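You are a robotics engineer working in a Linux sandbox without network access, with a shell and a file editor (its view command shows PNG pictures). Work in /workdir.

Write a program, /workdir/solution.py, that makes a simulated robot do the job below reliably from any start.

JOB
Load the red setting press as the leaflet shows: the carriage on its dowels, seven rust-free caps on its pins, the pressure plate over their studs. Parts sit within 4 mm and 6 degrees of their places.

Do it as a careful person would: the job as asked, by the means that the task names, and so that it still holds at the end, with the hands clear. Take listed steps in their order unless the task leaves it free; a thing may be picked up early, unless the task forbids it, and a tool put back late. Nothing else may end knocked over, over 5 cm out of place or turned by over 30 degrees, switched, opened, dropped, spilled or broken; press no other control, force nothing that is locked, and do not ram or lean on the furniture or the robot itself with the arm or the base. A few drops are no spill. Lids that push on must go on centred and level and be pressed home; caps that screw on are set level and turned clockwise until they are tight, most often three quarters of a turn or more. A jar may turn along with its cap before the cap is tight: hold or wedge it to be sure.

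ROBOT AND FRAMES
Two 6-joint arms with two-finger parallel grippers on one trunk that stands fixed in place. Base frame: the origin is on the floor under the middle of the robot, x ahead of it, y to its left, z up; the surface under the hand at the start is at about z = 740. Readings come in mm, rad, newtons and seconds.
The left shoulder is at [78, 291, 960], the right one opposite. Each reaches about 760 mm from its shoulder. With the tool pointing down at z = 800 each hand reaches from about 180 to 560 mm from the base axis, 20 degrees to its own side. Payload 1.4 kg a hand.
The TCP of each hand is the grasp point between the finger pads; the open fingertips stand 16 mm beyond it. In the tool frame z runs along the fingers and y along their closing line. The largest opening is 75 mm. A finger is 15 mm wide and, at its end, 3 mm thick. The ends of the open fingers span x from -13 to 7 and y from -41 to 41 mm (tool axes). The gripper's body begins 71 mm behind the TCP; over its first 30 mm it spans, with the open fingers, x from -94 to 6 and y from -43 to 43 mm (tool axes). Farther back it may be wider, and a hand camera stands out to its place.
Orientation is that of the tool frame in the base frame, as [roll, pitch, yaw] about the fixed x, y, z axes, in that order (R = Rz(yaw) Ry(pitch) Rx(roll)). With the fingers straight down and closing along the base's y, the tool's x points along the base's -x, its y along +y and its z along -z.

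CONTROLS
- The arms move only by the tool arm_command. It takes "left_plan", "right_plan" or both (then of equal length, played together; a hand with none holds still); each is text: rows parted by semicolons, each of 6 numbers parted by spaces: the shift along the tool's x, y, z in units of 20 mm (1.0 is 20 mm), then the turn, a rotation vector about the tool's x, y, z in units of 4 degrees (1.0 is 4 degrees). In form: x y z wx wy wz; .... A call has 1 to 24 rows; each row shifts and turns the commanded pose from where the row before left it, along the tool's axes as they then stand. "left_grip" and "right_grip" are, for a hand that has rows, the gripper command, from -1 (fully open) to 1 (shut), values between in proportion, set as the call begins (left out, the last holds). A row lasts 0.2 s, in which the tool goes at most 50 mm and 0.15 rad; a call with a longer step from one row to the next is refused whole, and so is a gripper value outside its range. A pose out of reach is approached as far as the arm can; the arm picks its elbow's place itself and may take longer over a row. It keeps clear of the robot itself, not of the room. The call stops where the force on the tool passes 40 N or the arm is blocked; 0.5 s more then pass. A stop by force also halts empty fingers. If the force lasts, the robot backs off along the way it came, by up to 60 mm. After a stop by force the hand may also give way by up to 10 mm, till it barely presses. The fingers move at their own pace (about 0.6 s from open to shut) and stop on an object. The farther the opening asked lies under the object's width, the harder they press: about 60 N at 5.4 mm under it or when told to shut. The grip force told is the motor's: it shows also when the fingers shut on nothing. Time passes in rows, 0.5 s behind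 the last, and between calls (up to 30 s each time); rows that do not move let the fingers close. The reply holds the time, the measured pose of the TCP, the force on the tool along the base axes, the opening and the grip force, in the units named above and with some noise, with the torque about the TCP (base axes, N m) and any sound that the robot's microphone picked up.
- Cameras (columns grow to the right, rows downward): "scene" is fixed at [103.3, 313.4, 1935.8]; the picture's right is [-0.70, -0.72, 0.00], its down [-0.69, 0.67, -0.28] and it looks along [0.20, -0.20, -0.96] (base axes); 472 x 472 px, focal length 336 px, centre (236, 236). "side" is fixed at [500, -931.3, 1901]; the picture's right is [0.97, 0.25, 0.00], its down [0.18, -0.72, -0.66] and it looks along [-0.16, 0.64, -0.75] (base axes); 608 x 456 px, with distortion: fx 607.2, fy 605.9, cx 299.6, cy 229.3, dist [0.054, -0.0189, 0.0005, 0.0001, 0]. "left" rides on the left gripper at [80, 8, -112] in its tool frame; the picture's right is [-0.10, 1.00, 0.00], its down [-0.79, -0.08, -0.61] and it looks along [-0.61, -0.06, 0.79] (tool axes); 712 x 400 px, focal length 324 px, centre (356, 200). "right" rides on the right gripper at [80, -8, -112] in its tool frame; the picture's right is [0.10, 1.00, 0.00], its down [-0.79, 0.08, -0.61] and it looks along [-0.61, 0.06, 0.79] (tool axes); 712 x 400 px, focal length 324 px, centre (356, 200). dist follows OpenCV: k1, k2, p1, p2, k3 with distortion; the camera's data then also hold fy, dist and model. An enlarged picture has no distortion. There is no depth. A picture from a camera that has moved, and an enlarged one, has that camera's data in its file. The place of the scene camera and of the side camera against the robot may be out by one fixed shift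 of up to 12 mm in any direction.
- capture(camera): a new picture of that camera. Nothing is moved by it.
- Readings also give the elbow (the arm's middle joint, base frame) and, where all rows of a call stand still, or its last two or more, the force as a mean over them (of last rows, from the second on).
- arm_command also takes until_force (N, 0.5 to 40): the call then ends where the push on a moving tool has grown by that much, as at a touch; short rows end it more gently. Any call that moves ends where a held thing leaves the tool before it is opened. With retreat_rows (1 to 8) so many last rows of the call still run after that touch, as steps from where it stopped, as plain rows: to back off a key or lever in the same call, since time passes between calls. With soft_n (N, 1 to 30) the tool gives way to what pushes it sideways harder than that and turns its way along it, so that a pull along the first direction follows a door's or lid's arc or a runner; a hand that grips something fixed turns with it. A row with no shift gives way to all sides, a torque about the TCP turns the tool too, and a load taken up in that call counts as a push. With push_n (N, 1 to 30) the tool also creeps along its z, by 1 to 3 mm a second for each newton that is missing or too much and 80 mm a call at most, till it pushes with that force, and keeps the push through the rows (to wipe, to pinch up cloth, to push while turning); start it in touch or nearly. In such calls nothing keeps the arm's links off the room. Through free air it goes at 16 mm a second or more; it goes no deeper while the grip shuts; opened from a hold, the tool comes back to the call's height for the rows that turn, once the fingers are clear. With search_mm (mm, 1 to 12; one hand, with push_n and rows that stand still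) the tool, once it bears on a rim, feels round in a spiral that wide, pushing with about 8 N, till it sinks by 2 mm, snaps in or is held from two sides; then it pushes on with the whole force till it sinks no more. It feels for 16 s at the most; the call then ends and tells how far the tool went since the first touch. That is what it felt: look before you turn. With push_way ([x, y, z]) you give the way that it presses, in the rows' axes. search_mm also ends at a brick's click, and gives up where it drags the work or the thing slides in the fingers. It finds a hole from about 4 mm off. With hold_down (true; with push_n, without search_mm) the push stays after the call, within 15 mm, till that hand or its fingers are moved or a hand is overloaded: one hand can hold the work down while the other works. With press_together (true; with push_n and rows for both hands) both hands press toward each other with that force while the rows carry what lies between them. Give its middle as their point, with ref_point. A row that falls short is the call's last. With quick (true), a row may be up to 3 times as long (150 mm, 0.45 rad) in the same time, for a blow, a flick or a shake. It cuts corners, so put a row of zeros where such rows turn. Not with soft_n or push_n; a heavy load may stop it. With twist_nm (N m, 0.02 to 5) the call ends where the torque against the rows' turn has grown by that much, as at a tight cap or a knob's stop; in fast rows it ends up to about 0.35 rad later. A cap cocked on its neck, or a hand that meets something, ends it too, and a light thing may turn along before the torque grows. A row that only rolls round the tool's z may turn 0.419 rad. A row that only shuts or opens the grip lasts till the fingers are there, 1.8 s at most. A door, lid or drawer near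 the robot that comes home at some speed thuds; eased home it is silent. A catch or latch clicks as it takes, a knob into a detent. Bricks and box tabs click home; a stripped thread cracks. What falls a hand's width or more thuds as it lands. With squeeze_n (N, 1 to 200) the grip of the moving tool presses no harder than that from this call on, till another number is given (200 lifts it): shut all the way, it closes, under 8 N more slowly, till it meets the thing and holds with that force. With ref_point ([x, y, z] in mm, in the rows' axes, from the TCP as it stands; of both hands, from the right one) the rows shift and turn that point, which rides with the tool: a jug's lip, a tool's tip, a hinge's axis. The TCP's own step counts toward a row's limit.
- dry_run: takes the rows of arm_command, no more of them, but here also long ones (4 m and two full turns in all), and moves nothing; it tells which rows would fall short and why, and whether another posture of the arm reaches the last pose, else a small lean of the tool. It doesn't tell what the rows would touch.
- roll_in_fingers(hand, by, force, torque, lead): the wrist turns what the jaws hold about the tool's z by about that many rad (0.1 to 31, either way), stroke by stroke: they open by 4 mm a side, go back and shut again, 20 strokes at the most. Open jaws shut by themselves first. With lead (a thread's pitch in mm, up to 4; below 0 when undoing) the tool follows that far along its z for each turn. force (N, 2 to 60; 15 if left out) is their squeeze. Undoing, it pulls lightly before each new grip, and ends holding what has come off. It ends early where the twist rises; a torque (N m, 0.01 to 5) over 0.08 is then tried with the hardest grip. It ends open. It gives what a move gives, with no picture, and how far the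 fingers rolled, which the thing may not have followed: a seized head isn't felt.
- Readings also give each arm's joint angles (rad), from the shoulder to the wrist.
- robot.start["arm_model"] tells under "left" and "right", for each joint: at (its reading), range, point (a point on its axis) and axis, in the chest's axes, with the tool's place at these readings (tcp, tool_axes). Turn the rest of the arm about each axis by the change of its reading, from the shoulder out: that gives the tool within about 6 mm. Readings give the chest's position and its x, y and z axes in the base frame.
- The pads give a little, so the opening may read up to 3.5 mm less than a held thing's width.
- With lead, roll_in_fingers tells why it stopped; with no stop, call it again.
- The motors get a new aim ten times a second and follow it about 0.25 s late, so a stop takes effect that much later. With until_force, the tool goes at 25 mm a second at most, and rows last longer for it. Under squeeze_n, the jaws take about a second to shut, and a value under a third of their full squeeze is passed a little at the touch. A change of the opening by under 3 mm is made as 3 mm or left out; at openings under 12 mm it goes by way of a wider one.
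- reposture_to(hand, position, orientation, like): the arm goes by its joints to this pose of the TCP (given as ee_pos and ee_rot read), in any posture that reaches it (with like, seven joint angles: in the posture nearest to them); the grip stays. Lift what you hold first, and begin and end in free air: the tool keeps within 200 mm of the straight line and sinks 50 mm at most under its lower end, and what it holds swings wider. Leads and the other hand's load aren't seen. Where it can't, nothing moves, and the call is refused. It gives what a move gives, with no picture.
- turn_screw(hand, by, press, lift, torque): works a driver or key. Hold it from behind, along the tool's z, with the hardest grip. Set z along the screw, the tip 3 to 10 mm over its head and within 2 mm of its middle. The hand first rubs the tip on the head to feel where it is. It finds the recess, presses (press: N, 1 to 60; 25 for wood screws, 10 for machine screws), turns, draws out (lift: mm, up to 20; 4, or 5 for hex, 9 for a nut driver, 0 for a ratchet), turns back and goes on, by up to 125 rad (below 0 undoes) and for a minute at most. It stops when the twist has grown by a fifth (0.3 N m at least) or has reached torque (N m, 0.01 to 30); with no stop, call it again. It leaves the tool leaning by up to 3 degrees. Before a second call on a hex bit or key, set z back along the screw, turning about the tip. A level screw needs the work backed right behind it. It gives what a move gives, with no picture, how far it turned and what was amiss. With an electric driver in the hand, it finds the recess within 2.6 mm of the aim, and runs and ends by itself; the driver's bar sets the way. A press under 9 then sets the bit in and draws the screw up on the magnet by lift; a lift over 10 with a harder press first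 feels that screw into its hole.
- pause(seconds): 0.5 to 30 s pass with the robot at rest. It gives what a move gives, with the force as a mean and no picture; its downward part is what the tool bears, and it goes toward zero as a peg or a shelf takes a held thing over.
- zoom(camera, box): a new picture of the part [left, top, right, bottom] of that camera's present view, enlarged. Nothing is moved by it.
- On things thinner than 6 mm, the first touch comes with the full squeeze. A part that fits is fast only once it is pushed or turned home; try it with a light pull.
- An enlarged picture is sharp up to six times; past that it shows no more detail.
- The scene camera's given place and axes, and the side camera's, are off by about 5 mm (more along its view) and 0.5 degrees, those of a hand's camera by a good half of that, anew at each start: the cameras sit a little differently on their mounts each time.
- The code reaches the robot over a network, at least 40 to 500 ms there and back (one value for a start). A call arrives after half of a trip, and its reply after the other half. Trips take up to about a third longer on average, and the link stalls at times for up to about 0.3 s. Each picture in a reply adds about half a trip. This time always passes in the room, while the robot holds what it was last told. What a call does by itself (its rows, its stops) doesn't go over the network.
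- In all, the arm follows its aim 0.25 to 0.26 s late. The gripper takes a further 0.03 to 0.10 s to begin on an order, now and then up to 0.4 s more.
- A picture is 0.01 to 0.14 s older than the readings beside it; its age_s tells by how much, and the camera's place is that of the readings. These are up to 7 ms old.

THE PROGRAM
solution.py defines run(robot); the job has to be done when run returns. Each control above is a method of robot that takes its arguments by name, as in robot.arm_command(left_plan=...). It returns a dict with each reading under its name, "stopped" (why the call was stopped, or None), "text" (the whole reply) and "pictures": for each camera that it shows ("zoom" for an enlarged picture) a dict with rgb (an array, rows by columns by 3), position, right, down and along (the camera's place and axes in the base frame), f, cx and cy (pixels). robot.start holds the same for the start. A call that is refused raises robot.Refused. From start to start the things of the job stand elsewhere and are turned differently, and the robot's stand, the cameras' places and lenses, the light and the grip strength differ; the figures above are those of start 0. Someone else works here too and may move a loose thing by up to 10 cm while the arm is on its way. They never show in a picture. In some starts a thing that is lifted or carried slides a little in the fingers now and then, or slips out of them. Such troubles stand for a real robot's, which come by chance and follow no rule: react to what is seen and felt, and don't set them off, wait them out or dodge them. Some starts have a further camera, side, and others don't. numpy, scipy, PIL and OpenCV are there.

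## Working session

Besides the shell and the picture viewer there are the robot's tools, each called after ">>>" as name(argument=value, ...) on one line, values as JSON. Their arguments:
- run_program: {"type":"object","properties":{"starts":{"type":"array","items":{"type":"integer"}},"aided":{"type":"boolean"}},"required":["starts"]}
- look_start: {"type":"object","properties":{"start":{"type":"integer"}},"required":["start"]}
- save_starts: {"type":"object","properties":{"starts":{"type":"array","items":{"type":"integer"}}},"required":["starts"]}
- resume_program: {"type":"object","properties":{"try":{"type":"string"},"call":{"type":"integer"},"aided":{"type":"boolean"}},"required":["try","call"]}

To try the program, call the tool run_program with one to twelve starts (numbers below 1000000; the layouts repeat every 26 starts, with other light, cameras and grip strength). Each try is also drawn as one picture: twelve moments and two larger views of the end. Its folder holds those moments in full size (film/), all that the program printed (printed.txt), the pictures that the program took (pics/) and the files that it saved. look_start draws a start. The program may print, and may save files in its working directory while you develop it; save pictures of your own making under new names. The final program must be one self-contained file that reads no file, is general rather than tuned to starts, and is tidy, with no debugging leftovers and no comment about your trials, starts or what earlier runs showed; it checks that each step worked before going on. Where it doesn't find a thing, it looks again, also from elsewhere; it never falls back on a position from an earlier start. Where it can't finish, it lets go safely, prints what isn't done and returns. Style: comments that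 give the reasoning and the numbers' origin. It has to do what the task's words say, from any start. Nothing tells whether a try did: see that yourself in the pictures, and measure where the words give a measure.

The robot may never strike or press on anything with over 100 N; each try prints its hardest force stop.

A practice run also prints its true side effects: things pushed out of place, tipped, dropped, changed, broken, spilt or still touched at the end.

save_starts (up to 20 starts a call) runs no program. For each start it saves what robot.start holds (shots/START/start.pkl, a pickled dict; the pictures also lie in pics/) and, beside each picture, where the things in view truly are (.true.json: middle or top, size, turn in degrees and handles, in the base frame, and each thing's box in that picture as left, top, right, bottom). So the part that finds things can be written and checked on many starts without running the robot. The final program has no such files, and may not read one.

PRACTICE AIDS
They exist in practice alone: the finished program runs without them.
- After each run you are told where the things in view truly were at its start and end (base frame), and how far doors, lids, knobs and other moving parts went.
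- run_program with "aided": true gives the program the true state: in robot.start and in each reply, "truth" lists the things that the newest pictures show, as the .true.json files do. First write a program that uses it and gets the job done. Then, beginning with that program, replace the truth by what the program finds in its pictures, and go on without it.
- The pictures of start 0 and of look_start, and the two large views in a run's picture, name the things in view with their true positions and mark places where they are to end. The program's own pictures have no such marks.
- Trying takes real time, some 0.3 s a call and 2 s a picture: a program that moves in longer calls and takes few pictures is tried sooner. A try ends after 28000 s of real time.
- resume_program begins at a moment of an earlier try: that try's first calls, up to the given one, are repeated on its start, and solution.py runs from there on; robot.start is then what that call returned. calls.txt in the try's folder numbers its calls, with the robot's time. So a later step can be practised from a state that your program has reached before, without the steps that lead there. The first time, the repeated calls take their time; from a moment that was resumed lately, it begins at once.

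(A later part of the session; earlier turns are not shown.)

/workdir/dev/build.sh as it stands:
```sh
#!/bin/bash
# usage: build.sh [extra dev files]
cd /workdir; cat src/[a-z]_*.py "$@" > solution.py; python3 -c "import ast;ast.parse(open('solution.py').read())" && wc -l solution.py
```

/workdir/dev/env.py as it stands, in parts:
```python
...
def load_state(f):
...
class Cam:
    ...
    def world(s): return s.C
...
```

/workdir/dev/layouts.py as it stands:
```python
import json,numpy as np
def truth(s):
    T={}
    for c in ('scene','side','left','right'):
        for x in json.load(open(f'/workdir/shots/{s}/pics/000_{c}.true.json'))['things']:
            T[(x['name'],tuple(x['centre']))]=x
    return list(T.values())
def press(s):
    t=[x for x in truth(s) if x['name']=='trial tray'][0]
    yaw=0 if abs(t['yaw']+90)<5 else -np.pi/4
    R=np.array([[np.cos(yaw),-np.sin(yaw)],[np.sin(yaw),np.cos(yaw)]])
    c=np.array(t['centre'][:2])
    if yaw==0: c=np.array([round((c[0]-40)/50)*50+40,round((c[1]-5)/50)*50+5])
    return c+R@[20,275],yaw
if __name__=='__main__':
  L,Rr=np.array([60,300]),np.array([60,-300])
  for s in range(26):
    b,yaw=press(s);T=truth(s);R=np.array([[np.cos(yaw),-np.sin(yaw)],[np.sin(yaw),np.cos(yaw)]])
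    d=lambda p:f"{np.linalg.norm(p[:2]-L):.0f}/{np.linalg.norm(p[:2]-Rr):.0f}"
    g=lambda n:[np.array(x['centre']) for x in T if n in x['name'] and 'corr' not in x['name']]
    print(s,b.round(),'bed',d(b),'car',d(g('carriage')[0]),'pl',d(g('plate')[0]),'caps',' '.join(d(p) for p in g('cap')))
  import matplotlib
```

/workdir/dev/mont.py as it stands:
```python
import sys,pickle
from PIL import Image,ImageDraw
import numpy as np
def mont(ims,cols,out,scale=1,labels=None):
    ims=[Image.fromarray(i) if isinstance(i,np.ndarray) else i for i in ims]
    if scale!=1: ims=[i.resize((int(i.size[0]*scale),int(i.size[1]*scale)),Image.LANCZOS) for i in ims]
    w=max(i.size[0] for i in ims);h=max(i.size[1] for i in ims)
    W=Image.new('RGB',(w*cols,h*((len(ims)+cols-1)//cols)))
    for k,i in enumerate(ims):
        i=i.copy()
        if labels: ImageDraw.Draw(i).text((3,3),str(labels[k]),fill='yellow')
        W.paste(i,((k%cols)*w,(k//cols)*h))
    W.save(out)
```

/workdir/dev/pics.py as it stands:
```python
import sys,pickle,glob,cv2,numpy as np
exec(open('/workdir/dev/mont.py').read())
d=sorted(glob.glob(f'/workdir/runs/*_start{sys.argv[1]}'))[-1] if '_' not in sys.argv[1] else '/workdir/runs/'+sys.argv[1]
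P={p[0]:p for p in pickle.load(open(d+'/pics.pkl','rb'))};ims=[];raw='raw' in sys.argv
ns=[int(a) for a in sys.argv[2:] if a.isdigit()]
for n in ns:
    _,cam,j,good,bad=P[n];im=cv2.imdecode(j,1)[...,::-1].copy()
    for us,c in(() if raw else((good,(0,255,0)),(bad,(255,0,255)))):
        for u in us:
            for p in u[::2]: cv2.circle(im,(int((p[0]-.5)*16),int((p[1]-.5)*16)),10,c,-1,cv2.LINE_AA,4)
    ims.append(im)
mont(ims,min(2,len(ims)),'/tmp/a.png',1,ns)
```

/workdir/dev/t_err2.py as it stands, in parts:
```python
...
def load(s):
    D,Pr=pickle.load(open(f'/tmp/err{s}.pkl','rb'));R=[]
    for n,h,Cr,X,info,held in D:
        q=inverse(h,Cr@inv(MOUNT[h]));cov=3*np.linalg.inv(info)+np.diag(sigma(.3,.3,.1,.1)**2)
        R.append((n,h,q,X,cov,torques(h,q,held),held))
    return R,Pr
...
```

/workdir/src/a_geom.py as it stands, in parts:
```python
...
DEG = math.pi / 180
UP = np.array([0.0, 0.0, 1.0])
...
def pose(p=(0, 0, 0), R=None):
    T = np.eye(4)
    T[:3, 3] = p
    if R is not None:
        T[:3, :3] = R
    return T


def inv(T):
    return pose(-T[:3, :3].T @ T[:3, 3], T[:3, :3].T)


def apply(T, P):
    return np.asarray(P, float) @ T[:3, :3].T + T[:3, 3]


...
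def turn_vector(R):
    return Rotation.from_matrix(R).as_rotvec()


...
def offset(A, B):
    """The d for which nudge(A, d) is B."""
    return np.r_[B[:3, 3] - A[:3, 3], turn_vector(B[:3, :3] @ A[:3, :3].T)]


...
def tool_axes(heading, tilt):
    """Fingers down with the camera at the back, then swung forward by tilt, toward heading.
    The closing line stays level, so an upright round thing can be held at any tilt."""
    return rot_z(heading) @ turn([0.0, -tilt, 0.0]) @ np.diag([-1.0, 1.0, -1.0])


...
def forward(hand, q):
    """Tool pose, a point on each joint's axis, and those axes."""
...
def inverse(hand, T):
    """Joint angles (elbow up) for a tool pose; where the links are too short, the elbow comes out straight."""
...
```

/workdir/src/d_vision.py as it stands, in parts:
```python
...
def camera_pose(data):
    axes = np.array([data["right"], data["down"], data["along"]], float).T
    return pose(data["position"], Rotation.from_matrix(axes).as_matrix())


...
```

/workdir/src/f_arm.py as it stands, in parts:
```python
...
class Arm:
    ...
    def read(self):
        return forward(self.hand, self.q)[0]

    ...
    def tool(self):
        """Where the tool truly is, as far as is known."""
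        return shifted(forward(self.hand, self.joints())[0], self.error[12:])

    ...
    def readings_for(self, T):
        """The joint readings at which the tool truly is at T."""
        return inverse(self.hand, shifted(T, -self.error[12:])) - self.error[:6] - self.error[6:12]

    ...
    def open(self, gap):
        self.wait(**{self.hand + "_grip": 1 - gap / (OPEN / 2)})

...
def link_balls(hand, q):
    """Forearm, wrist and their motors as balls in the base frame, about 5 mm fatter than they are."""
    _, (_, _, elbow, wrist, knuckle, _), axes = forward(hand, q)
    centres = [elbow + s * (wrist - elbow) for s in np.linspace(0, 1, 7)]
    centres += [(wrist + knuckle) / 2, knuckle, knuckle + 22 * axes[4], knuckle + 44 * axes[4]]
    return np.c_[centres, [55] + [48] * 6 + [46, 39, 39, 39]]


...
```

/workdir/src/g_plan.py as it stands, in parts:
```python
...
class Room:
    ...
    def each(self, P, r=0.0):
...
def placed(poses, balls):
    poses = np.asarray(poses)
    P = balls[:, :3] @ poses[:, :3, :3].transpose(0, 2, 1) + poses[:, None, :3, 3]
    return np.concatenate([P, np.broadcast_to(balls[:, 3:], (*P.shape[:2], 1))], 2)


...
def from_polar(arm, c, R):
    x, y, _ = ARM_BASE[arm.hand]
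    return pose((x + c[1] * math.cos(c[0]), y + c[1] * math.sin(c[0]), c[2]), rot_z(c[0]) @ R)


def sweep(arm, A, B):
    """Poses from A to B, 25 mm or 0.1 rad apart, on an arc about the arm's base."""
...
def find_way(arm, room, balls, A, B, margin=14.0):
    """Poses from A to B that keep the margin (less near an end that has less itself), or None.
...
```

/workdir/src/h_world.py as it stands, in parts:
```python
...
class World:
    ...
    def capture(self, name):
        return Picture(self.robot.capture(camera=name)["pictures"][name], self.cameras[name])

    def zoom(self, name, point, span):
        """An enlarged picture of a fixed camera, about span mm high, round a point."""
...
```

```bash
cd /workdir && awk -F'[][]' '($2>=64 && $2<=126) || ($2>=398 && $2<=425) || ($2>=468 && $2<=480) || $2>=513' runs/017_start173/log.txt | grep -v 'pic.*seated' | cut -c1-200 | head -130
```

```text
[64]     right rows 5 {'right_grip': -0.040000000000000036} F [-2.2 -0.1 -0.6] gap 39.0 
[66]   pic42 right carri23:0.84/0.6/3 plate15:0.90/0.7/0 | no:  
[71]   pic43 right carri23:0.85/0.7/0 plate15:0.91/0.6/0 | no:  
[73]   pic44 right carri23:0.84/0.8/0 plate15:0.92/0.3/0 | no:  
[75]     right rows 5 {'right_grip': 1.0} F [-1.1 -1.   0. ] gap 27.0 
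[78]   pic45 right carri23:0.84/0.8/0 plate15:0.96/0.2/1 | no:  
[78] set_down carri23
[78] TROUBLE there is no free way
[81]   pic46 right carri23:0.84/0.8/0 plate15:0.91/0.8/3 | no:  
[83]     right rows 5 {'right_grip': -0.040000000000000036} F [-0.9 -0.7  0.2] gap 39.0 
[84]   pic47 right carri23:0.83/0.8/1 plate15:0.91/0.8/1 | no:  
[84]   found brigh24 0.70 [-112.7  432.     0.4] yaw 44.3 lean 0.0
[86] plan carri23 [-142.8  262.3   -0.5] yaw -165.2 lean 0.3 cost 9.2 right tilt 30 head 30 relay [-102. -510.]
[90]   pic48 right carri23:0.89/0.9/4 plate15:0.93/1.0/2 | no: pre:0.97/0.0/0 cap:0.20/1.0/5 MISSED brigh24
[90] inspected carri23 True [-142.8  262.2   -0.2] yaw -165.2 lean 0.2 TRUE settin [532.0, 20.0, 769.0] y60.0 t0
[90] plan carri23 [-142.8  262.2   -0.2] yaw -165.2 lean 0.2 cost 9.1 right tilt 30 head 30 relay [-102. -510.]
[90] take carri23
[91]     right rows 5 {'right_grip': -0.040000000000000036} F [-1.   0.1 -0.2] gap 39.0 
[94]   pic49 right carri23:0.85/0.6/1 plate15:0.92/1.0/1 | no:  
[97]   pic50 right carri23:0.85/0.7/0 plate15:0.89/0.9/0 | no:  
[99]   pic51 right carri23:0.84/0.8/0 plate15:0.91/0.8/0 | no:  
[103]     right rows 5 {'right_grip': 1.0} F [0.3 0.8 1.1] gap 27.0 
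[106]   pic52 right carri23:0.85/0.7/0 plate15:0.92/0.9/1 | no:  
[106] set_down carri23
[111]   pic53 right carri23:0.86/0.7/19 | no:  
[111]   SLID carri23 [2.5 0.  4. ] [-0.3 -0.  -0.5] gap 26.8
[114]   pic54 right carri23:0.86/0.7/0 | no:  
[115]     right rows 9 {'until_force': 15.0} F [0.5 1.5 0.9] gap 27.3 stopped in row 4 (right hand): the force on the tool changed by as much as was asked; the commanded pose now lies on the row's lin
[115]     go left [  6.    1.7 -63.1] [ 0.7 -2.2  1. ] F [0.5 1.5 0.9]
[115] CAUGHT
[116]   pic55 right  | no: car:0.31/0.7/4 car:0.34/0.7/1 
[116] TROUBLE the carriage does not show in the fingers
[123]   pic56 right plate15:0.92/0.9/1 | no: car:0.27/0.7/1 car:0.33/0.8/5 
[125]     right rows 5 {'right_grip': -0.040000000000000036} F [-0.4  0.2  0.2] gap 39.5 
[126]   pic57 right plate15:0.91/0.8/1 | no: car:0.30/0.8/14 MISSED carri23
[126]   found carri25 0.84 [-143.8  262.6    0.1] yaw -151.6 lean 0.0
[398]   set [-0.8 -0.  -0.4] yaw 10.2 lean 0.4 tilt 20 head -5
[400]   pic129 right press12:0.84/0.4/3 carri25:0.84/0.3/1 olive16:0.88/0.8/1 blue17:0.82/0.8/0 olive18:0.87/0.5/0 olive20:0.81/0.8/1 brigh22:0.85/0.9/0 | no:  
[400] inspected brigh22 True [ 42.1 -24.9  47.8] yaw 9.8 lean 0.2 TRUE bright [461.0, -312.0, 826.0] y147.0 t0
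[400] plan brigh21 [-151.  -171.6    0.1] yaw 44.7 lean 0.0 cost 3.1 right tilt 25 head 110 direct
[400] plan brigh28 [-131.6 -423.     0.2] yaw 44.7 lean 0.0 cost 3.6 right tilt -5 head -90 direct
[411]     go left [-14.   -0.8  -3.2] [-0.2 -0.5 -1.3] F [ 0.8 -0.5  0.2]
[412]   pic130 right press12:0.92/0.1/4 rusty19:0.89/0.7/1 brigh21:0.77/1.0/1 | no: car:0.95/0.1/2 
[412] inspected brigh21 True [-151.  -171.6    0.1] yaw 44.7 lean 0.0 TRUE bright [223.0, -279.0, 779.0] y-164.0 t0
[412] plan brigh21 [-151.  -171.6    0.1] yaw 44.7 lean 0.0 cost 3.0 right tilt 25 head 110 direct
[412] take brigh21
[413]     right rows 5 {'right_grip': 0.36} F [ 0.5  0.3 -0.5] gap 24.2 
[424]     go left [ -7.  -10.4 -19.9] [ 19.7 -12.1 100.8] F [-0.3 -1.   0.1]
[468]     right rows 5 {'right_grip': 0.36} F [ 0.4 -0.3  0.3] gap 23.9 
[468] TROUBLE the fingers did not close on the cap as they should
[468] plan brigh21 [-150.9 -171.7   -0. ] yaw 44.7 lean 0.0 cost 3.2 right tilt 25 head -90 direct
[468] plan brigh28 [-131.5 -422.9    0.2] yaw 44.7 lean 0.0 cost 3.5 right tilt -10 head -90 direct
[479]     go left [-13.8   0.4  -3.6] [-0.2 -0.2 -1.2] F [-0.3  0.4  0.4]
[480]   pic133 right press12:0.94/0.1/1 rusty19:0.91/0.7/0 brigh21:0.77/1.0/0 | no: car:0.94/0.1/1 
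[480] inspected brigh21 True [-150.9 -171.7   -0. ] yaw 44.7 lean 0.0 TRUE bright [223.0, -279.0, 779.0] y-164.0 t0
[480] plan brigh21 [-150.9 -171.7   -0. ] yaw 44.7 lean 0.0 cost 3.2 right tilt 25 head -90 direct
[480] take brigh21
[513]     go left [ -8.7  -0.4 -20.3] [-15.2 -16.9 -96.7] F [0.  0.  0.5]
[523]     go left [ -8.8  -0.4 -49.7] [-15.2 -16.9 -96.7] F [ 0.1 -0.8 -0.5]
[524]   pic135 right press12:0.93/0.1/1 rusty19:0.91/0.7/0 brigh21:0.77/1.0/1 | no: car:0.94/0.1/1 
[534]     go left [ -8.7  -0.4 -49.8] [-15.2 -16.9 -96.6] F [-1.2  0.5 -0.3]
[535]     right rows 5 {'right_grip': 1.0} F [ 0.4  0.3 -0.5] gap 0.0 
[536]     right rows 5 {'right_grip': 0.36} F [-0.1  0.9  0.4] gap 23.9 
[536] TROUBLE the fingers did not close on the cap as they should
[536] plan brigh21 [-150.9 -171.7   -0.1] yaw 44.7 lean 0.0 cost 3.4 left tilt 60 head -100 direct
[536] plan brigh28 [-131.5 -422.9    0.2] yaw 44.7 lean 0.0 cost 3.5 right tilt -10 head -90 direct
[543]   pic136 left press12:0.78/0.3/10 carri25:0.85/0.3/3 olive16:0.79/0.3/3 blue17:0.86/0.5/0 olive18:0.84/0.2/0 rusty19:0.85/0.6/0 olive20:0.84/0.8/1 brigh21:0.75/1.0/1 brigh22:0.82/0.4/0 | no:  
[543] inspected brigh21 True [-150.9 -171.7    0. ] yaw 44.7 lean 0.0 TRUE bright [223.0, -279.0, 779.0] y-164.0 t0
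[543] plan brigh21 [-150.9 -171.7    0. ] yaw 44.7 lean 0.0 cost 3.4 left tilt 60 head -100 direct
[543] take brigh21
[544]     left rows 5 {'left_grip': 0.36} F [0.2 1.8 0.8] gap 24.2 
[547]   pic137 left press12:0.80/0.2/9 rusty19:0.80/0.6/0 brigh21:0.80/0.5/2 | no: cap:0.06/0.3/1 
[551]   pic138 left press12:0.79/0.2/4 rusty19:0.87/0.6/0 brigh21:0.81/0.7/1 | no: cap:0.51/0.4/1 
[553]   pic139 left press12:0.80/0.2/1 rusty19:0.91/0.5/1 brigh21:0.79/0.8/0 brigh28:0.65/0.4/1 | no:  
[554]     left rows 5 {'left_grip': 1.0} F [ 0.1 -0.3  2.6] gap 14.0 
[557]   pic140 left brigh21:0.89/0.6/1 rusty19:0.87/0.4/4 | no: pre:0.98/0.1/6 
[557] set_down brigh21
[560]   pic141 left brigh21:0.91/0.6/2 press12:0.94/0.2/4 brigh22:0.80/0.2/2 | no:  
[562]   pic142 left brigh21:0.88/0.6/0 press12:0.92/0.2/6 olive16:0.62/0.2/2 blue17:0.74/0.4/0 olive18:0.78/0.3/0 olive20:0.74/0.5/1 brigh22:0.83/0.4/1 | no:  
[565]   pic143 left brigh21:0.90/0.6/0 press12:0.92/0.2/2 olive16:0.63/0.2/3 blue17:0.76/0.4/0 olive18:0.78/0.3/0 olive20:0.75/0.5/1 brigh22:0.82/0.4/1 | no:  
[567]   pic144 left brigh21:0.86/0.5/0 press12:0.84/0.2/2 olive16:0.76/0.6/1 blue17:0.87/0.5/2 olive20:0.78/0.7/1 brigh22:0.89/0.4/2 | no: car:0.65/0.0/2 
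[570]   pic145 left brigh21:0.87/0.4/0 press12:0.82/0.2/6 olive16:0.80/0.6/1 blue17:0.87/0.5/1 olive20:0.81/0.7/1 brigh22:0.89/0.4/1 | no: car:0.69/0.0/2 
[575]   pic146 left brigh21:0.87/0.4/0 press12:0.80/0.2/4 olive16:0.74/0.6/2 blue17:0.84/0.5/0 olive20:0.79/0.7/0 brigh22:0.90/0.4/0 | no: car:0.71/0.1/1 
[580]     left rows 5 {'left_grip': 0.36} F [ 1.  -1.4 -0.3] gap 23.9 
[581]   pic147 left press12:0.83/0.2/8 olive16:0.73/0.6/1 blue17:0.85/0.5/1 olive20:0.79/0.6/0 brigh21:0.82/0.5/4 brigh22:0.92/0.4/0 | no: car:0.67/0.0/3 
[582]   set [ 0.4  0.1 -0.6] yaw 110.0 lean 0.4 tilt 62 head -35
[584]   pic148 left press12:0.83/0.4/0 carri25:0.88/0.3/3 olive16:0.61/0.8/2 blue17:0.87/0.4/1 olive18:0.77/0.4/0 olive20:0.81/0.5/0 brigh21:0.82/0.7/2 brigh22:0.86/0.2/0 | no:  
[584] inspected brigh21 True [ 0.7 50.6 47.7] yaw 109.6 lean 0.2 TRUE bright [485.0, -231.0, 826.0] y-96.0 t0
[584] plan brigh28 [-131.1 -423.     0.3] yaw 44.7 lean 0.0 cost 2.7 right tilt -10 head -90 direct
[590]   pic149 right rusty19:0.90/0.3/1 brigh28:0.77/1.0/4 | no:  
[590] inspected brigh28 True [-131.4 -423.2    0.3] yaw 44.7 lean 0.0 TRUE bright [60.0, -469.0, 779.0] y57.0 t0
[590] plan brigh28 [-131.4 -423.2    0.3] yaw 44.7 lean 0.0 cost 2.7 right tilt -10 head -90 direct
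[590] take brigh28
[591]     right rows 5 {'right_grip': 0.36} F [-0.4 -0.2  1.1] gap 23.9 
[593]   pic150 right rusty19:0.74/0.1/1 brigh28:0.68/0.3/1 | no:  
[597]   pic151 right  | no: cap:0.87/0.1/1 
[600]     right rows 5 {'right_grip': 1.0} F [-0.7 -3.5 11.2] gap 14.0 
[603]   pic152 right brigh28:0.90/0.6/1 rusty19:0.90/0.7/1 | no:  
[603]   SLID brigh28 [-1.1  0.6 -0.9] [ 0.7 -0.1  0.1] gap 14.0
[603] set_down brigh28
[607]   pic153 right brigh28:0.91/0.6/0 press12:0.92/0.4/3 carri25:0.78/0.1/1 olive16:0.82/1.0/0 blue17:0.86/1.0/1 olive18:0.86/0.5/1 rusty19:0.89/0.7/0 olive20:0.93/0.9/0 brigh21:0.83/1.0/1 brigh22:0
[610]   pic154 right brigh28:0.91/0.6/0 press12:0.93/0.4/2 carri25:0.78/0.2/2 olive16:0.83/0.9/0 blue17:0.85/1.0/1 olive18:0.85/0.6/1 rusty19:0.92/0.7/0 olive20:0.88/0.9/1 brigh21:0.84/0.9/0 brigh22:0
[613]   pic155 right brigh28:0.92/0.6/0 press12:0.90/0.3/1 olive16:0.88/0.9/0 blue17:0.85/0.9/1 olive18:0.84/0.4/1 olive20:0.89/0.9/2 brigh21:0.85/0.9/0 brigh22:0.97/0.3/0 | no: car:0.78/0.1/1 
[615]   pic156 right brigh28:0.93/0.6/0 press12:0.90/0.3/1 olive16:0.87/0.9/0 blue17:0.85/0.9/2 olive18:0.85/0.4/0 olive20:0.88/0.9/2 brigh21:0.86/0.9/0 brigh22:0.98/0.3/0 | no: car:0.76/0.0/0 
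[619]   pic157 right brigh28:0.91/0.6/0 press12:0.89/0.3/0 olive16:0.88/0.9/0 blue17:0.86/0.9/2 olive18:0.87/0.4/0 olive20:0.90/0.9/2 brigh21:0.90/0.9/0 brigh22:0.98/0.3/0 | no: car:0.71/0.1/1 
[625]   pic158 right brigh28:0.91/0.5/0 press12:0.88/0.3/1 olive16:0.88/0.9/0 blue17:0.86/0.9/1 olive18:0.88/0.4/0 olive20:0.89/0.9/2 brigh21:0.88/0.9/0 brigh22:0.98/0.3/0 | no: car:0.76/0.0/1 
[632]   pic159 right rusty28:0.91/0.5/0 press12:0.88/0.3/0 olive16:0.88/0.9/0 blue17:0.85/0.9/2 olive18:0.86/0.5/1 olive20:0.88/0.9/2 brigh21:0.88/0.9/0 brigh22:0.96/0.2/0 | no: car:0.77/0.0/1 
[635]     right rows 5 {'right_grip': 0.36} F [0.5 0.4 0.4] gap 23.9 
[636]   pic160 right press12:0.89/0.3/2 olive16:0.89/0.5/0 blue17:0.86/0.9/1 olive18:0.82/0.5/2 olive20:0.90/0.9/3 brigh21:0.90/0.9/0 brigh22:0.98/0.2/0 brigh28:0.91/0.7/1 | no: car:0.68/0.0/0 
[637]   set [0.1 1.5 1.5] yaw -110.1 lean 0.4 tilt -10 head 116
[640]   pic161 right press12:0.90/0.5/4 carri25:0.95/0.2/1 olive16:0.89/0.5/0 blue17:0.93/0.4/0 olive18:0.95/0.3/0 olive20:0.88/0.9/0 brigh21:0.86/0.3/0 brigh22:0.94/0.6/0 brigh28:0.88/0.9/2 | no:  
[640] inspected brigh28 True [-43.9 -22.2  47.8] yaw -110.3 lean 0.1 TRUE bright [402.0, -250.0, 826.0] y-99.0 t0
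[640] plan plate15 [ 88.  322.8  -0.6] yaw 79.3 lean 0.1 cost inf left tilt -45 head 35 direct
[642]   pic162 right press12:0.81/0.1/3 plate15:0.93/1.0/1 | no:  
[642] inspected plate15 True [ 88.  322.8  -0.5] yaw 79.3 lean 0.1 TRUE pressu [737.0, -101.0, 758.0] y124.0 t0
[642] plan plate15 [ 88.  322.8  -0.5] yaw 79.3 lean 0.1 cost inf left tilt -45 head 35 direct
[642] DRAW plate15
[645]   pic163 right plate15:0.92/1.0/3 | no: pre:0.94/0.1/6 
[645] inspected plate15 True [ 88.  322.8  -0.5] yaw 79.3 lean 0.1 TRUE pressu [737.0, -101.0, 758.0] y124.0 t0
[646]     right rows 5 {'right_grip': 1.0} F [-1.6 -0.2 -0.4] gap 0.0 
[650]   pic164 right press12:0.94/0.1/16 plate15:0.90/0.6/12 | no:  
[654]   pic165 right press12:0.99/0.2/2 plate15:0.88/1.0/2 | no:  
[657]   pic166 right press12:0.98/0.2/3 plate15:0.90/0.8/1 | no:  
[664]   pic167 right press12:0.84/0.2/7 | no: car:0.95/0.1/1 
[664]   found plate29 0.92 [ 70.3 313.3   0. ] yaw 72.6 lean 0.0
[664] plan plate29 [ 70.3 313.3   0. ] yaw 72.6 lean 0.0 cost inf left tilt -45 head 28 direct
[666]   pic168 right plate29:0.92/1.0/2 | no: pre:0.86/0.1/6 
[666] inspected plate29 True [ 68.8 312.4   0.2] yaw 72.9 lean 0.0 TRUE pressu [717.0, -94.0, 758.0] y118.0 t0
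[666] plan plate29 [ 68.8 312.4   0.2] yaw 72.9 lean 0.0 cost inf left tilt -45 head 28 direct
[666] DRAW plate29
```

```bash
cd /workdir && ls runs/017_start173 runs/017_start166/film | head -60; sed -n '404,416p' runs/017_start173/calls.txt | cut -c1-420; echo; sed -n '234,240p' runs/017_start166/calls.txt | cut -c1-700
```

```text
runs/017_start166/film:
00_0s.png
01_18s.png
02_86s.png
03_120s.png
04_156s.png
05_200s.png
06_278s.png
07_350s.png
08_436s.png
09_539s.png
10_741s.png
11_847s.png

runs/017_start173:
ba.pkl
calls.txt
film
film.png
log.txt
pics
pics.pkl
printed.txt
solution.py
state116.pkl
state468.pkl
state50.pkl
state536.pkl
state78.pkl
404 821.6 s arm_command
405 822.4 s arm_command
406 823.2 s arm_command
407 824.0 s arm_command
408 824.8 s arm_command
409 825.6 s arm_command
410 826.4 s arm_command
411 827.2 s arm_command
412 827.4 s capture
413 829.9 s arm_command
414 830.7 s arm_command
415 831.5 s arm_command
416 832.4 s arm_command

234 439.8 s capture
235 442.8 s arm_command
236 446.3 s arm_command
237 447.4 s arm_command
238 453.8 s arm_command
239 458.9 s arm_command
240 460.5 s arm_command
```

```bash
cd /workdir && python3 dev/pics.py 173 130 131 132 159 raw && cp /tmp/a.png /tmp/b.png && python3 dev/pics.py 166 80 81 && python3 -c "
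import cv2,numpy as np
a=cv2.imread('/tmp/a.png');b=cv2.imread('/tmp/b.png');cv2.imwrite('/tmp/a.png',np.vstack([b,a]))"
```

```text
(no output)
```

View /tmp/a.png

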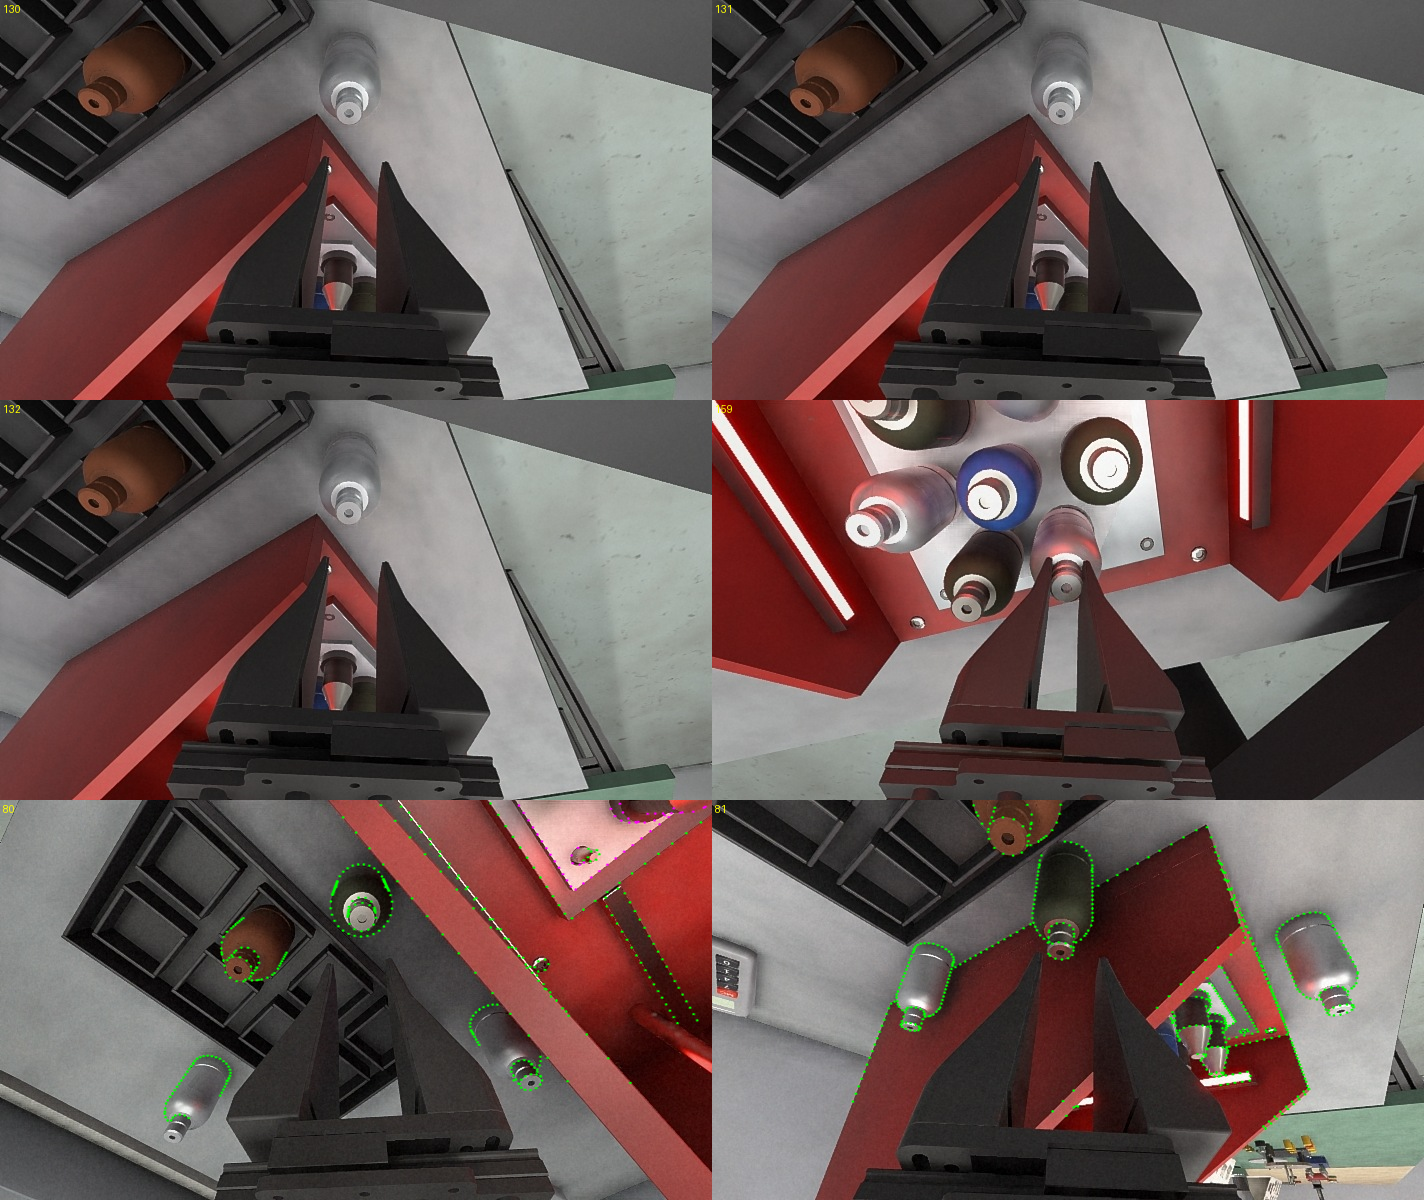

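```bash
cd /workdir && cat > /tmp/t1.py <<'E'
exec(open('/workdir/dev/env.py').read())
j,st=load_state('/workdir/runs/017_start166/state237.pkl')
hand,balls,A,B=st['way'];arm=[a for a in j.world.arms if a.hand==hand][0]
room=j.world.room(arm,cover=True);P=inv(j.world.press.world())
way=find_way(arm,room,balls,A,B)
for T in [A]+way:
    q=arm.readings_for(T)
    hb=placed([T],balls)[0];c=room.each(hb[:,:3],hb[:,3]);lb=link_balls(hand,inverse(hand,T));cl=room.each(lb[:,:3],lb[:,3])
    print(apply(P,T[:3,3]),q/DEG,'hand',round(c.min(),1),balls[c.argmin()],'link',round(cl.min(),1),cl.argmin())
print('now',apply(P,arm.tool()[:3,3]),arm.q/DEG,arm.error[:6]/DEG)
T=arm.tool();hb=placed([T],balls)[0];c=room.each(hb[:,:3],hb[:,3]);print(c.min(),balls[c.argmin()])
print('cam',apply(P,(T@arm.camera.T)[:3,3]))
j,st=load_state('/workdir/runs/017_start173/state468.pkl')
hand,balls,A,B=st['way'];arm=[a for a in j.world.arms if a.hand==hand][0]
print(arm.q/DEG,arm.readings_for(A)/DEG,arm.readings_for(B)/DEG,arm.tool()[:3,3],B[:3,3])
E
python3 /tmp/t1.py; python3 -c "
import pickle;s=pickle.load(open('/workdir/shots/0/start.pkl','rb'));print(s['arm_model']['right'])"
```

```text
[  -5.13 -192.21  127.29] [-39.26  57.03  47.04  79.04  -0.64  -0.22] hand 14.7 [  6.    36.11 -52.     0.  ] link 30.0 0
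[  -6.42 -190.59  125.57] [-39.73  54.19  52.3   75.25  -0.61   4.58] hand 12.7 [  6.  43. -64.   1.] link 30.0 0
[ -17.18 -190.14  146.01] [-40.61  51.36  52.96  77.69  -0.56   3.89] hand 17.9 [  6.    27.55 -30.     0.  ] link 30.0 0
[ -18.25 -188.77  144.57] [-40.99  49.16  56.91  74.79  -0.59   7.9 ] hand 17.4 [  6.    27.55 -30.     0.  ] link 30.0 0
[ -19.32 -187.41  143.14] [-41.35  47.05  60.69  71.99  -0.7   11.93] hand 16.9 [  6.    27.55 -30.     0.  ] link 30.0 0
[ -20.39 -186.05  141.7 ] [-41.67  45.    64.32  69.27  -0.87  15.99] hand 16.6 [  6.    27.55 -30.     0.  ] link 30.0 0
[ -21.46 -184.69  140.27] [-41.97  43.    67.83  66.64  -1.11  20.08] hand 16.3 [  6.    27.55 -30.     0.  ] link 30.0 0
[ -17.21 -183.63  128.61] [-41.75  42.41  71.21  62.61  -1.47  24.58] hand 13.4 [  6.    36.11 -52.     0.  ] link 30.0 0
[ -12.96 -182.51  116.95] [-41.49  41.94  74.44  58.65  -1.93  29.12] hand 10.3 [  6.  43. -64.   1.] link 30.0 0
[ -14.27 -180.9   115.23] [-41.68  39.75  78.32  55.7   -2.51  34.15] hand 10.9 [  6.  43. -64.   1.] link 30.0 0
[ -15.59 -179.3   113.51] [-41.81  37.64  82.06  52.88  -3.18  39.24] hand 11.5 [  6.  43. -64.   1.] link 30.0 0
[ -16.91 -177.7   111.79] [-41.87  35.6   85.65  50.19  -3.96  44.38] hand 11.2 [ -6.  31. -77.  14.] link 30.0 0
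[ -18.24 -176.1   110.07] [-41.86  33.65  89.09  47.64  -4.84  49.59] hand 10.0 [  6.  -14.9  16.    0. ] link 30.0 0
now [ -55.01 -148.87  146.11] [-42.44  31.23  85.96  63.34  -4.94  48.19] [ 0.89  0.67 -0.04  5.77  0.99 -0.64]
0.675153030956352 [-0.75 14.9  16.    0.  ]
cam [-33.77 -70.47 257.16]
[  7.87  -9.95 139.58  46.85   0.82   1.19] [  7.92  -9.78 139.49  46.87   0.76   1.28] [  -4.15   -9.27  144.43   56.84   23.31 -115.  ] [ 237.06 -274.14  870.62] [ 230.25 -284.45  850.64]
{'at': [0.71436, 0.19862, 0.0, 1.43937, 1.50133, 1.57254, 0.71192], 'range': [[-2.58309, 3.01942], [-1.53589, 2.05949], [0.0, 0.0], [0.03491, 3.05433], [-1.53589, 1.53589], [0.03491, 3.10669], [-2.05949, 2.05949]], 'point': [[60.0, -300.0, -40.9], [75.1, -286.9, 0.0], [75.1, -286.9, 0.0], [114.4, -252.8, 258.8], [302.2, -90.0, 302.2], [332.1, -64.0, 228.3], [302.4, -89.9, 192.9]], 'axis': [[0.0, 0.0, 1.0], [-0.6552, 0.7555, 0.0], [0.0, 0.0, 0.0], [-0.6552, 0.7555, 0.0], [-0.6552, 0.7555, 0.0], [-0.7555, -0.6552, -0.0022], [0.0028, 0.0001, -1.0]], 'slides': [False, False, False, False, False, False, False], 'tcp': [258.8, -90.0, 61.8], 'tool_axes': [[-1.0, -0.0025, -0.0028], [-0.0025, 1.0, 0.0001], [0.0028, 0.0001, -1.0]]}
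```

```bash
cd /workdir && cat dev/x_step.py; cat > /tmp/t2.py <<'E'
exec(open('/workdir/dev/env.py').read())
j,st=load_state('/workdir/runs/017_start166/state237.pkl')
hand,balls,A,B=st['way'];arm=[a for a in j.world.arms if a.hand==hand][0]
room=j.world.room(arm,cover=True)
way=find_way(arm,room,balls,A,B)
goals=[forward(hand,arm.readings_for(T))[0] for T in [A]+way]
open('/tmp/goals.py','w').write('GOALS=np.array('+repr(np.round(goals,5).tolist())+')\n')
E
python3 /tmp/t2.py; cat > /tmp/x_t.py <<'E'
def run(robot):
    np.set_printoptions(precision=1,suppress=True,linewidth=200)
    r=robot.pause(seconds=0.5)
    rd=lambda r: pose(r['left_ee_pos'],Rotation.from_euler('xyz',r['left_ee_rot']).as_matrix())
    at=rd(r);print(offset(at,GOALS[0]))
    for i,G in enumerate(GOALS[1:]):
        X=inv(at)@G
        row=np.r_[X[:3,3]/20,turn_vector(X[:3,:3])/(4*DEG)]/2
        r=robot.arm_command(left_plan='; '.join([' '.join(f'{v:.4f}' for v in row)]*2+['0 0 0 0 0 0']*2))
        at=rd(r);d=offset(at,G);print(i,d[:3],d[3:]/DEG,r['left_force'],r['left_torque'],np.array(r['left_joint angles'])/DEG,r['stopped'])
        if np.linalg.norm(r['left_force'])>12: break
    robot.capture(camera='left')
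    for c in ('scene','side'):
        try:
            p=robot.capture(camera=c)['pictures'][c];Q=apply(inv(camera_pose(p)),at[:3,3]+40*UP);u=np.array([p['cx'],p['cy']])+p['f']*Q[:2]/Q[2]
            robot.zoom(camera=c,box=[int(u[0]-55),int(u[1]-55),int(u[0]+55),int(u[1]+55)])
        except Exception as e: print(e)
E
dev/build.sh /tmp/goals.py /tmp/x_t.py
```

```text
def run(robot):
    np.set_printoptions(precision=1,suppress=True,linewidth=200)
    w=World(robot);a=w.arms[0];out=[]
    T=pose((400,150,1000),tool_axes(-.4,25*DEG))
    a.follow([T]);T0=a.read();cmd=np.zeros(3)
    print('arrive',offset(T,T0)[:3])
    def step(v,zeros=2,n=1):
        nonlocal cmd
        cmd=cmd+v;a.command([np.r_[T0[:3,:3].T@np.array(v)/20/n,0,0,0]]*n+[np.zeros(6)]*zeros)
        out.append((np.array(v,float),cmd.copy(),offset(T0,a.read()),a.q.copy()));return offset(T0,a.read())[:3]-cmd
    print('still',*[step([0,0,0]) for _ in range(4)])
    for _ in range(3): a.note(robot.pause(seconds=2));print('pause',offset(T0,a.read())[:3],end=' ')
    print()
    for ax in range(3):
        print('axis',ax,*[step(np.eye(3)[ax]*s) for s in(.5,.5,.5,.5,-.5,-.5,-.5,-.5)])
    print('big',*[step(v,2,2) for v in([0,0,-20],[0,0,20],[20,0,0],[-20,0,0],[0,20,0],[0,-20,0])])
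    print('long',*[step(v,10,2) for v in([0,0,-20],[0,0,20],[20,0,0],[-20,0,0],[0,20,0],[0,-20,0])])
    print('slow',*[step(v,2,12) for v in([0,0,-20],[0,0,20],[20,0,0],[-20,0,0],[0,20,0],[0,-20,0])])
    print(a.robot.arm_command(left_plan='0 0 0 0 0 0')['text'][:300])
1749 solution.py
```

>>> resume_program(try="017_start166", call=235, aided=true)

```text
start 166: the program ran to its end; ended at 462 s after 18 calls; force stops 0; side effects: none; picture: runs/018_start166/film.png
truly, at the start (base frame, mm): setting carriage middle [319.0, 540.0, 769.0], turned -82.0 degrees; blue datum cap middle [235.0, 68.0, 779.0], turned -113.0 degrees; olive trial cap middle [387.0, 54.0, 779.0], turned 170.0 degrees; bright trial cap middle [265.0, 213.0, 779.0], turned 108.0 degrees; olive trial cap middle [484.0, -208.0, 779.0], turned -93.0 degrees; bright trial cap middle [406.0, -170.0, 779.0], turned -37.0 degrees; olive trial cap middle [327.0, -193.0, 779.0], turned 66.0 degrees; bright trial cap middle [551.0, 58.0, 779.0], turned 75.0 degrees; pressure plate middle [500.0, 530.0, 758.0], turned 92.0 degrees; corroded trial cap middle [358.0, -13.0, 785.0], turned -90.0 degrees; trial tray middle [390.0, -45.0, 755.0], turned -90.0 degrees
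truly, at the end (base frame, mm): setting carriage middle [405.0, 230.0, 803.0], turned -90.0 degrees; blue datum cap middle [405.0, 229.0, 826.0], turned 57.0 degrees; olive trial cap middle [387.0, 54.0, 779.0], turned 170.0 degrees; bright trial cap middle [265.0, 213.0, 779.0], turned 108.0 degrees; olive trial cap middle [406.0, 179.0, 826.0], turned 0.0 degrees; bright trial cap middle [406.0, -170.0, 779.0], turned -37.0 degrees; olive trial cap middle [448.0, 255.0, 826.0], turned 167.0 degrees; bright trial cap middle [551.0, 58.0, 779.0], turned 75.0 degrees; pressure plate middle [500.0, 530.0, 758.0], turned 92.0 degrees; corroded trial cap middle [358.0, -13.0, 785.0], turned -90.0 degrees; trial tray middle [390.0, -45.0, 755.0], turned -90.0 degrees; calculator middle [770.0, -80.0, 750.0], turned -78.0 degrees
[ 3.2  0.8  0.3  0.  -0.   0. ]
0 [ 7.2 -4.8 -4.5] [-1.8 -2.2  0.1] [1.5, -1.0, -0.1] [-0.21, -0.23, 0.02] [39.8 55.3  0.  49.9 79.4 89.3 -4.5] None
1 [ 4.5 -4.8 -3.1] [-1.1 -1.4  0.2] [1.2, -1.1, 0.0] [-0.14, -0.17, -0.01] [40.5 51.6  0.  52.3 79.9 89.2 -4.2] None
2 [ 14.4 -10.5  -5.7] [-2.7 -3.3 -0.3] [-1.2, 1.7, -0.7] [-0.01, -0.01, -0.02] [41.1 49.   0.  56.7 79.4 89.3 -7.5] None
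3 [ 0.6 -0.2 -0.1] [-0.4  0.   0.2] [1.9, -1.4, 0.0] [0.04, -0.01, 0.03] [ 41.4  47.2   0.   60.5  72.3  89.5 -12. ] None
4 [-0.5 -0.7  0.4] [ 0.  -0.2 -0.2] [1.2, -1.5, 0.2] [0.05, 0.0, 0.0] [ 41.5  45.1   0.   64.3  69.4  89.  -16. ] None
5 [0.1 0.4 0.3] [0.2 0.2 0. ] [0.1, 0.0, -0.2] [-0.01, -0.01, 0.01] [ 42.   42.7   0.   68.3  66.1  88.9 -20. ] None
6 [-0.6  1.4 -1.8] [0.2 0.1 0.1] [-1.1, 1.0, -0.4] [0.02, 0.0, 0.02] [ 41.8  42.3   0.   71.   62.7  88.5 -24.6] None
7 [ 0.5 -0.4  1. ] [-0.2 -0.2 -0.2] [-2.5, 0.8, -0.4] [0.02, 0.01, 0.0] [ 41.5  42.2   0.   74.4  58.8  88.1 -28.9] None
8 [-0.8 -0.5  0.9] [0.  0.1 0.2] [0.0, -0.5, 0.4] [0.01, -0.01, 0.0] [ 41.6  39.6   0.   78.7  55.3  87.5 -34.4] None
9 [ 0.3 -0.1  0.3] [ 0.3  0.1 -0.2] [1.7, -0.3, 0.4] [0.03, 0.03, 0.03] [ 41.8  37.4   0.   82.5  52.4  86.7 -39.1] None
10 [-0.7  0.5 -0.5] [-0.5 -0.   0.2] [-0.2, -0.2, -0.5] [0.01, -0.01, 0.04] [ 42.   36.    0.   84.8  50.9  86.3 -44.5] None
11 [ 1.  -0.4 -0.1] [ 0.1 -0.1 -0.1] [0.5, -1.0, 0.3] [-0.03, 0.01, 0.04] [ 41.8  33.4   0.   89.4  47.5  85.  -49.5] None
```

```bash
cd /workdir && cat > /tmp/x_t.py <<'E'
def run(robot):
    np.set_printoptions(precision=1,suppress=True,linewidth=200)
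    r=robot.pause(seconds=0.5);print(r['text'])
    rd=lambda r: pose(r['left_ee_pos'],Rotation.from_euler('xyz',r['left_ee_rot']).as_matrix())
    at=rd(r);print(offset(at,GOALS[0]))
    for i,G in enumerate(GOALS[1:5]):
        X=inv(at)@G
        row=np.r_[X[:3,3]/20,turn_vector(X[:3,:3])/(4*DEG)]/2
        plan='; '.join([' '.join(f'{v:.4f}' for v in row)]*2+['0 0 0 0 0 0']*2)
        print('DRY',robot.dry_run(left_plan=plan)['text'][:300])
        r=robot.arm_command(left_plan=plan)
        at=rd(r);d=offset(at,G);print(i,inverse('left',G)/DEG,inverse('left',at)/DEG,d[:3],d[3:]/DEG,r['text'][:260].replace('\n',' | '))
        if i==2:
            r=robot.pause(seconds=1);print('pause',np.array(r['left_joint angles'])/DEG,r['left_torque'])
E
dev/build.sh /tmp/goals.py /tmp/x_t.py
```

```text
1746 solution.py
```

>>> resume_program(try="017_start166", call=235)

```text
start 166: the program ran to its end; ended at 452 s after 10 calls; force stops 0; side effects: none; picture: runs/019_start166/film.png
truly, at the start (base frame, mm): setting carriage middle [319.0, 540.0, 769.0], turned -82.0 degrees; blue datum cap middle [235.0, 68.0, 779.0], turned -113.0 degrees; olive trial cap middle [387.0, 54.0, 779.0], turned 170.0 degrees; bright trial cap middle [265.0, 213.0, 779.0], turned 108.0 degrees; olive trial cap middle [484.0, -208.0, 779.0], turned -93.0 degrees; bright trial cap middle [406.0, -170.0, 779.0], turned -37.0 degrees; olive trial cap middle [327.0, -193.0, 779.0], turned 66.0 degrees; bright trial cap middle [551.0, 58.0, 779.0], turned 75.0 degrees; pressure plate middle [500.0, 530.0, 758.0], turned 92.0 degrees; corroded trial cap middle [358.0, -13.0, 785.0], turned -90.0 degrees; trial tray middle [390.0, -45.0, 755.0], turned -90.0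 degrees
truly, at the end (base frame, mm): setting carriage middle [405.0, 230.0, 803.0], turned -90.0 degrees; blue datum cap middle [405.0, 229.0, 826.0], turned 57.0 degrees; olive trial cap middle [387.0, 54.0, 779.0], turned 170.0 degrees; bright trial cap middle [265.0, 213.0, 779.0], turned 108.0 degrees; olive trial cap middle [406.0, 179.0, 826.0], turned 0.0 degrees; bright trial cap middle [406.0, -170.0, 779.0], turned -37.0 degrees; olive trial cap middle [448.0, 255.0, 826.0], turned 167.0 degrees; bright trial cap middle [551.0, 58.0, 779.0], turned 75.0 degrees; pressure plate middle [500.0, 530.0, 758.0], turned 92.0 degrees; corroded trial cap middle [358.0, -13.0, 785.0], turned -90.0 degrees; trial tray middle [390.0, -45.0, 755.0], turned -90.0 degrees; calculator middle [770.0, -80.0, 750.0], turned -78.0 degrees
ee_pos: [393.5, 21.4, 864.5]
left_ee_rot: [-3.124, -0.061, 2.457]
left_force: [-1.7, -0.1, -1.4]
left_mean force: [-1.42, 1.48, -1.75]
left_torque: [-0.29, -0.35, 0.02]
left_finger_gap: 23.8
left_grasp_force: 0.1
left_joint angles: [0.688, 0.99, 0.0, 0.833, 1.379, 1.553, 0.003]
left_elbow: [246.2, 147.0, 1104.9]
right_ee_pos: [-125.8, -469.8, 1003.6]
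right_ee_rot: [-3.128, 0.194, 0.822]
right_force: [-0.1, -0.8, -0.9]
right_mean force: [0.07, 0.12, -0.01]
right_torque: [-0.01, 0.0, 0.01]
right_finger_gap: 23.8
right_grasp_force: 0.0
right_joint angles: [-2.389, -0.086, 0.0, 1.798, 1.236, 1.571, -0.068]
right_elbow: [62.0, -297.9, 1223.0]
chest position: [0.1, -0.1, 960.0]
chest axes: [[1.0, 0.0, 0.0], [0.0, 1.0, 0.0], [0.0, 0.0, 1.0]]
[ 3.2  0.8  0.3  0.  -0.   0. ]
DRY every row is in reach
0 [-39.7  54.2  52.3  75.2  -0.6   4.6] [-39.9  55.2  50.1  79.5  -0.6   4.3] [ 8.5 -5.6 -4.4] [-2.  -2.4 -0.1] clock: 445.5 | left_ee_pos: [386.9, 29.1, 868.0] | left_ee_rot: [-3.124, -0.084, 2.37] | left_force: [1.4, -0.9, -0.3] | left_mean force: [1.32, -0.96, -1.49] | left_torque: [-0.19, -0.22, 0.02] | left_finger_gap: 23.8 | left_grasp_force: 0.0 | left_joint angles: [0.695, 0.96
DRY every row is in reach
1 [-40.6  51.4  53.   77.7  -0.6   3.9] [-40.4  51.8  51.8  80.1  -0.6   4.3] [ 3.3 -4.7 -3.2] [-1.  -1.3  0.2] clock: 447.0 | left_ee_pos: [380.9, 28.5, 887.0] | left_ee_rot: [-3.126, -0.063, 2.361] | left_force: [1.2, -1.1, 0.0] | left_mean force: [2.07, -1.64, -0.59] | left_torque: [-0.14, -0.17, 0.0] | left_finger_gap: 23.8 | left_grasp_force: 0.0 | left_joint angles: [0.705, 0.901
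DRY every row is in reach
2 [-41.   49.2  56.9  74.8  -0.6   7.9] [-41.1  49.2  56.8  79.1  -0.9   7.8] [ 14.2 -10.3  -4.2] [-2.6 -3.4 -0. ] clock: 448.6 | left_ee_pos: [368.9, 35.3, 887.0] | left_ee_rot: [-3.114, -0.087, 2.288] | left_force: [2.1, -1.3, -0.3] | left_mean force: [2.13, -1.91, 0.02] | left_torque: [0.01, 0.0, -0.01] | left_finger_gap: 23.8 | left_grasp_force: 0.1 | left_joint angles: [0.717, 0.859,
pause [41.1 49.2  0.  56.8 79.2 89.1 -7.8] [0.02, 0.0, 0.0]
DRY every row is in reach
3 [-41.3  47.   60.7  72.   -0.7  11.9] [-41.5  47.   60.5  72.2  -0.5  11.6] [ 0.3  0.4 -1. ] [-0.1  0.1 -0.2] clock: 451.7 | left_ee_pos: [381.8, 25.7, 882.8] | left_ee_rot: [-3.134, 0.007, 2.216] | left_force: [1.8, -2.4, -0.8] | left_mean force: [2.28, -1.76, 0.05] | left_torque: [0.02, 0.01, 0.0] | left_finger_gap: 23.8 | left_grasp_force: 0.0 | left_joint angles: [0.724, 0.819, 0
```

```bash
cd /workdir && cat > /tmp/x_t.py <<'E'
import pickle
def run(robot):
    np.set_printoptions(precision=1,suppress=True,linewidth=200)
    rd=lambda r: pose(r['right_ee_pos'],Rotation.from_euler('xyz',r['right_ee_rot']).as_matrix())
    fmt=lambda rows:'; '.join(' '.join(f'{v:.4f}' for v in row) for row in rows)
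    row=lambda A,B:np.r_[(inv(A)@B)[:3,3]/20,turn_vector((inv(A)@B)[:3,:3])/(4*DEG)]
    class A: hand='right'
    r=robot.start;at=rd(r)
    def to(T):
        nonlocal at
        rows=[]
        for P in sweep(A,at,T): rows.append(row(at,P));at=P
        while rows:
            r=robot.arm_command(right_plan=fmt(rows[:24]));rows=rows[24:]
        return r
    to(from_polar(A,(-1.2,260,1000),tool_axes(0,10*DEG)))
    r=to(from_polar(A,(-1.2,260,900),tool_axes(0,10*DEG)));print(offset(at,rd(r)))
    out=[];n=0
    for z,tilt,head in itertools.product((800,880,1000),(-20,0,25,50),(0,50,-50,100,-100)):
        start=from_polar(A,(0,330,z),tool_axes(head*DEG,tilt*DEG))
        poses=[from_polar(A,(0,rad,z),tool_axes(head*DEG,tilt*DEG)) for rad in range(330,99,-10)]
        rows=[row(a,b) for a,b in zip([at]+poses,poses)]
        try: t=robot.dry_run(right_plan=fmt(rows))['text']
        except robot.Refused as e: t='REFUSED '+str(e)
        out.append((z,tilt,head,t));n+=1
        if n%12==1: print(z,tilt,head,t[:330])
    pickle.dump(out,open('dry.pkl','wb'))
E
dev/build.sh /tmp/x_t.py
```

```text
1758 solution.py
```

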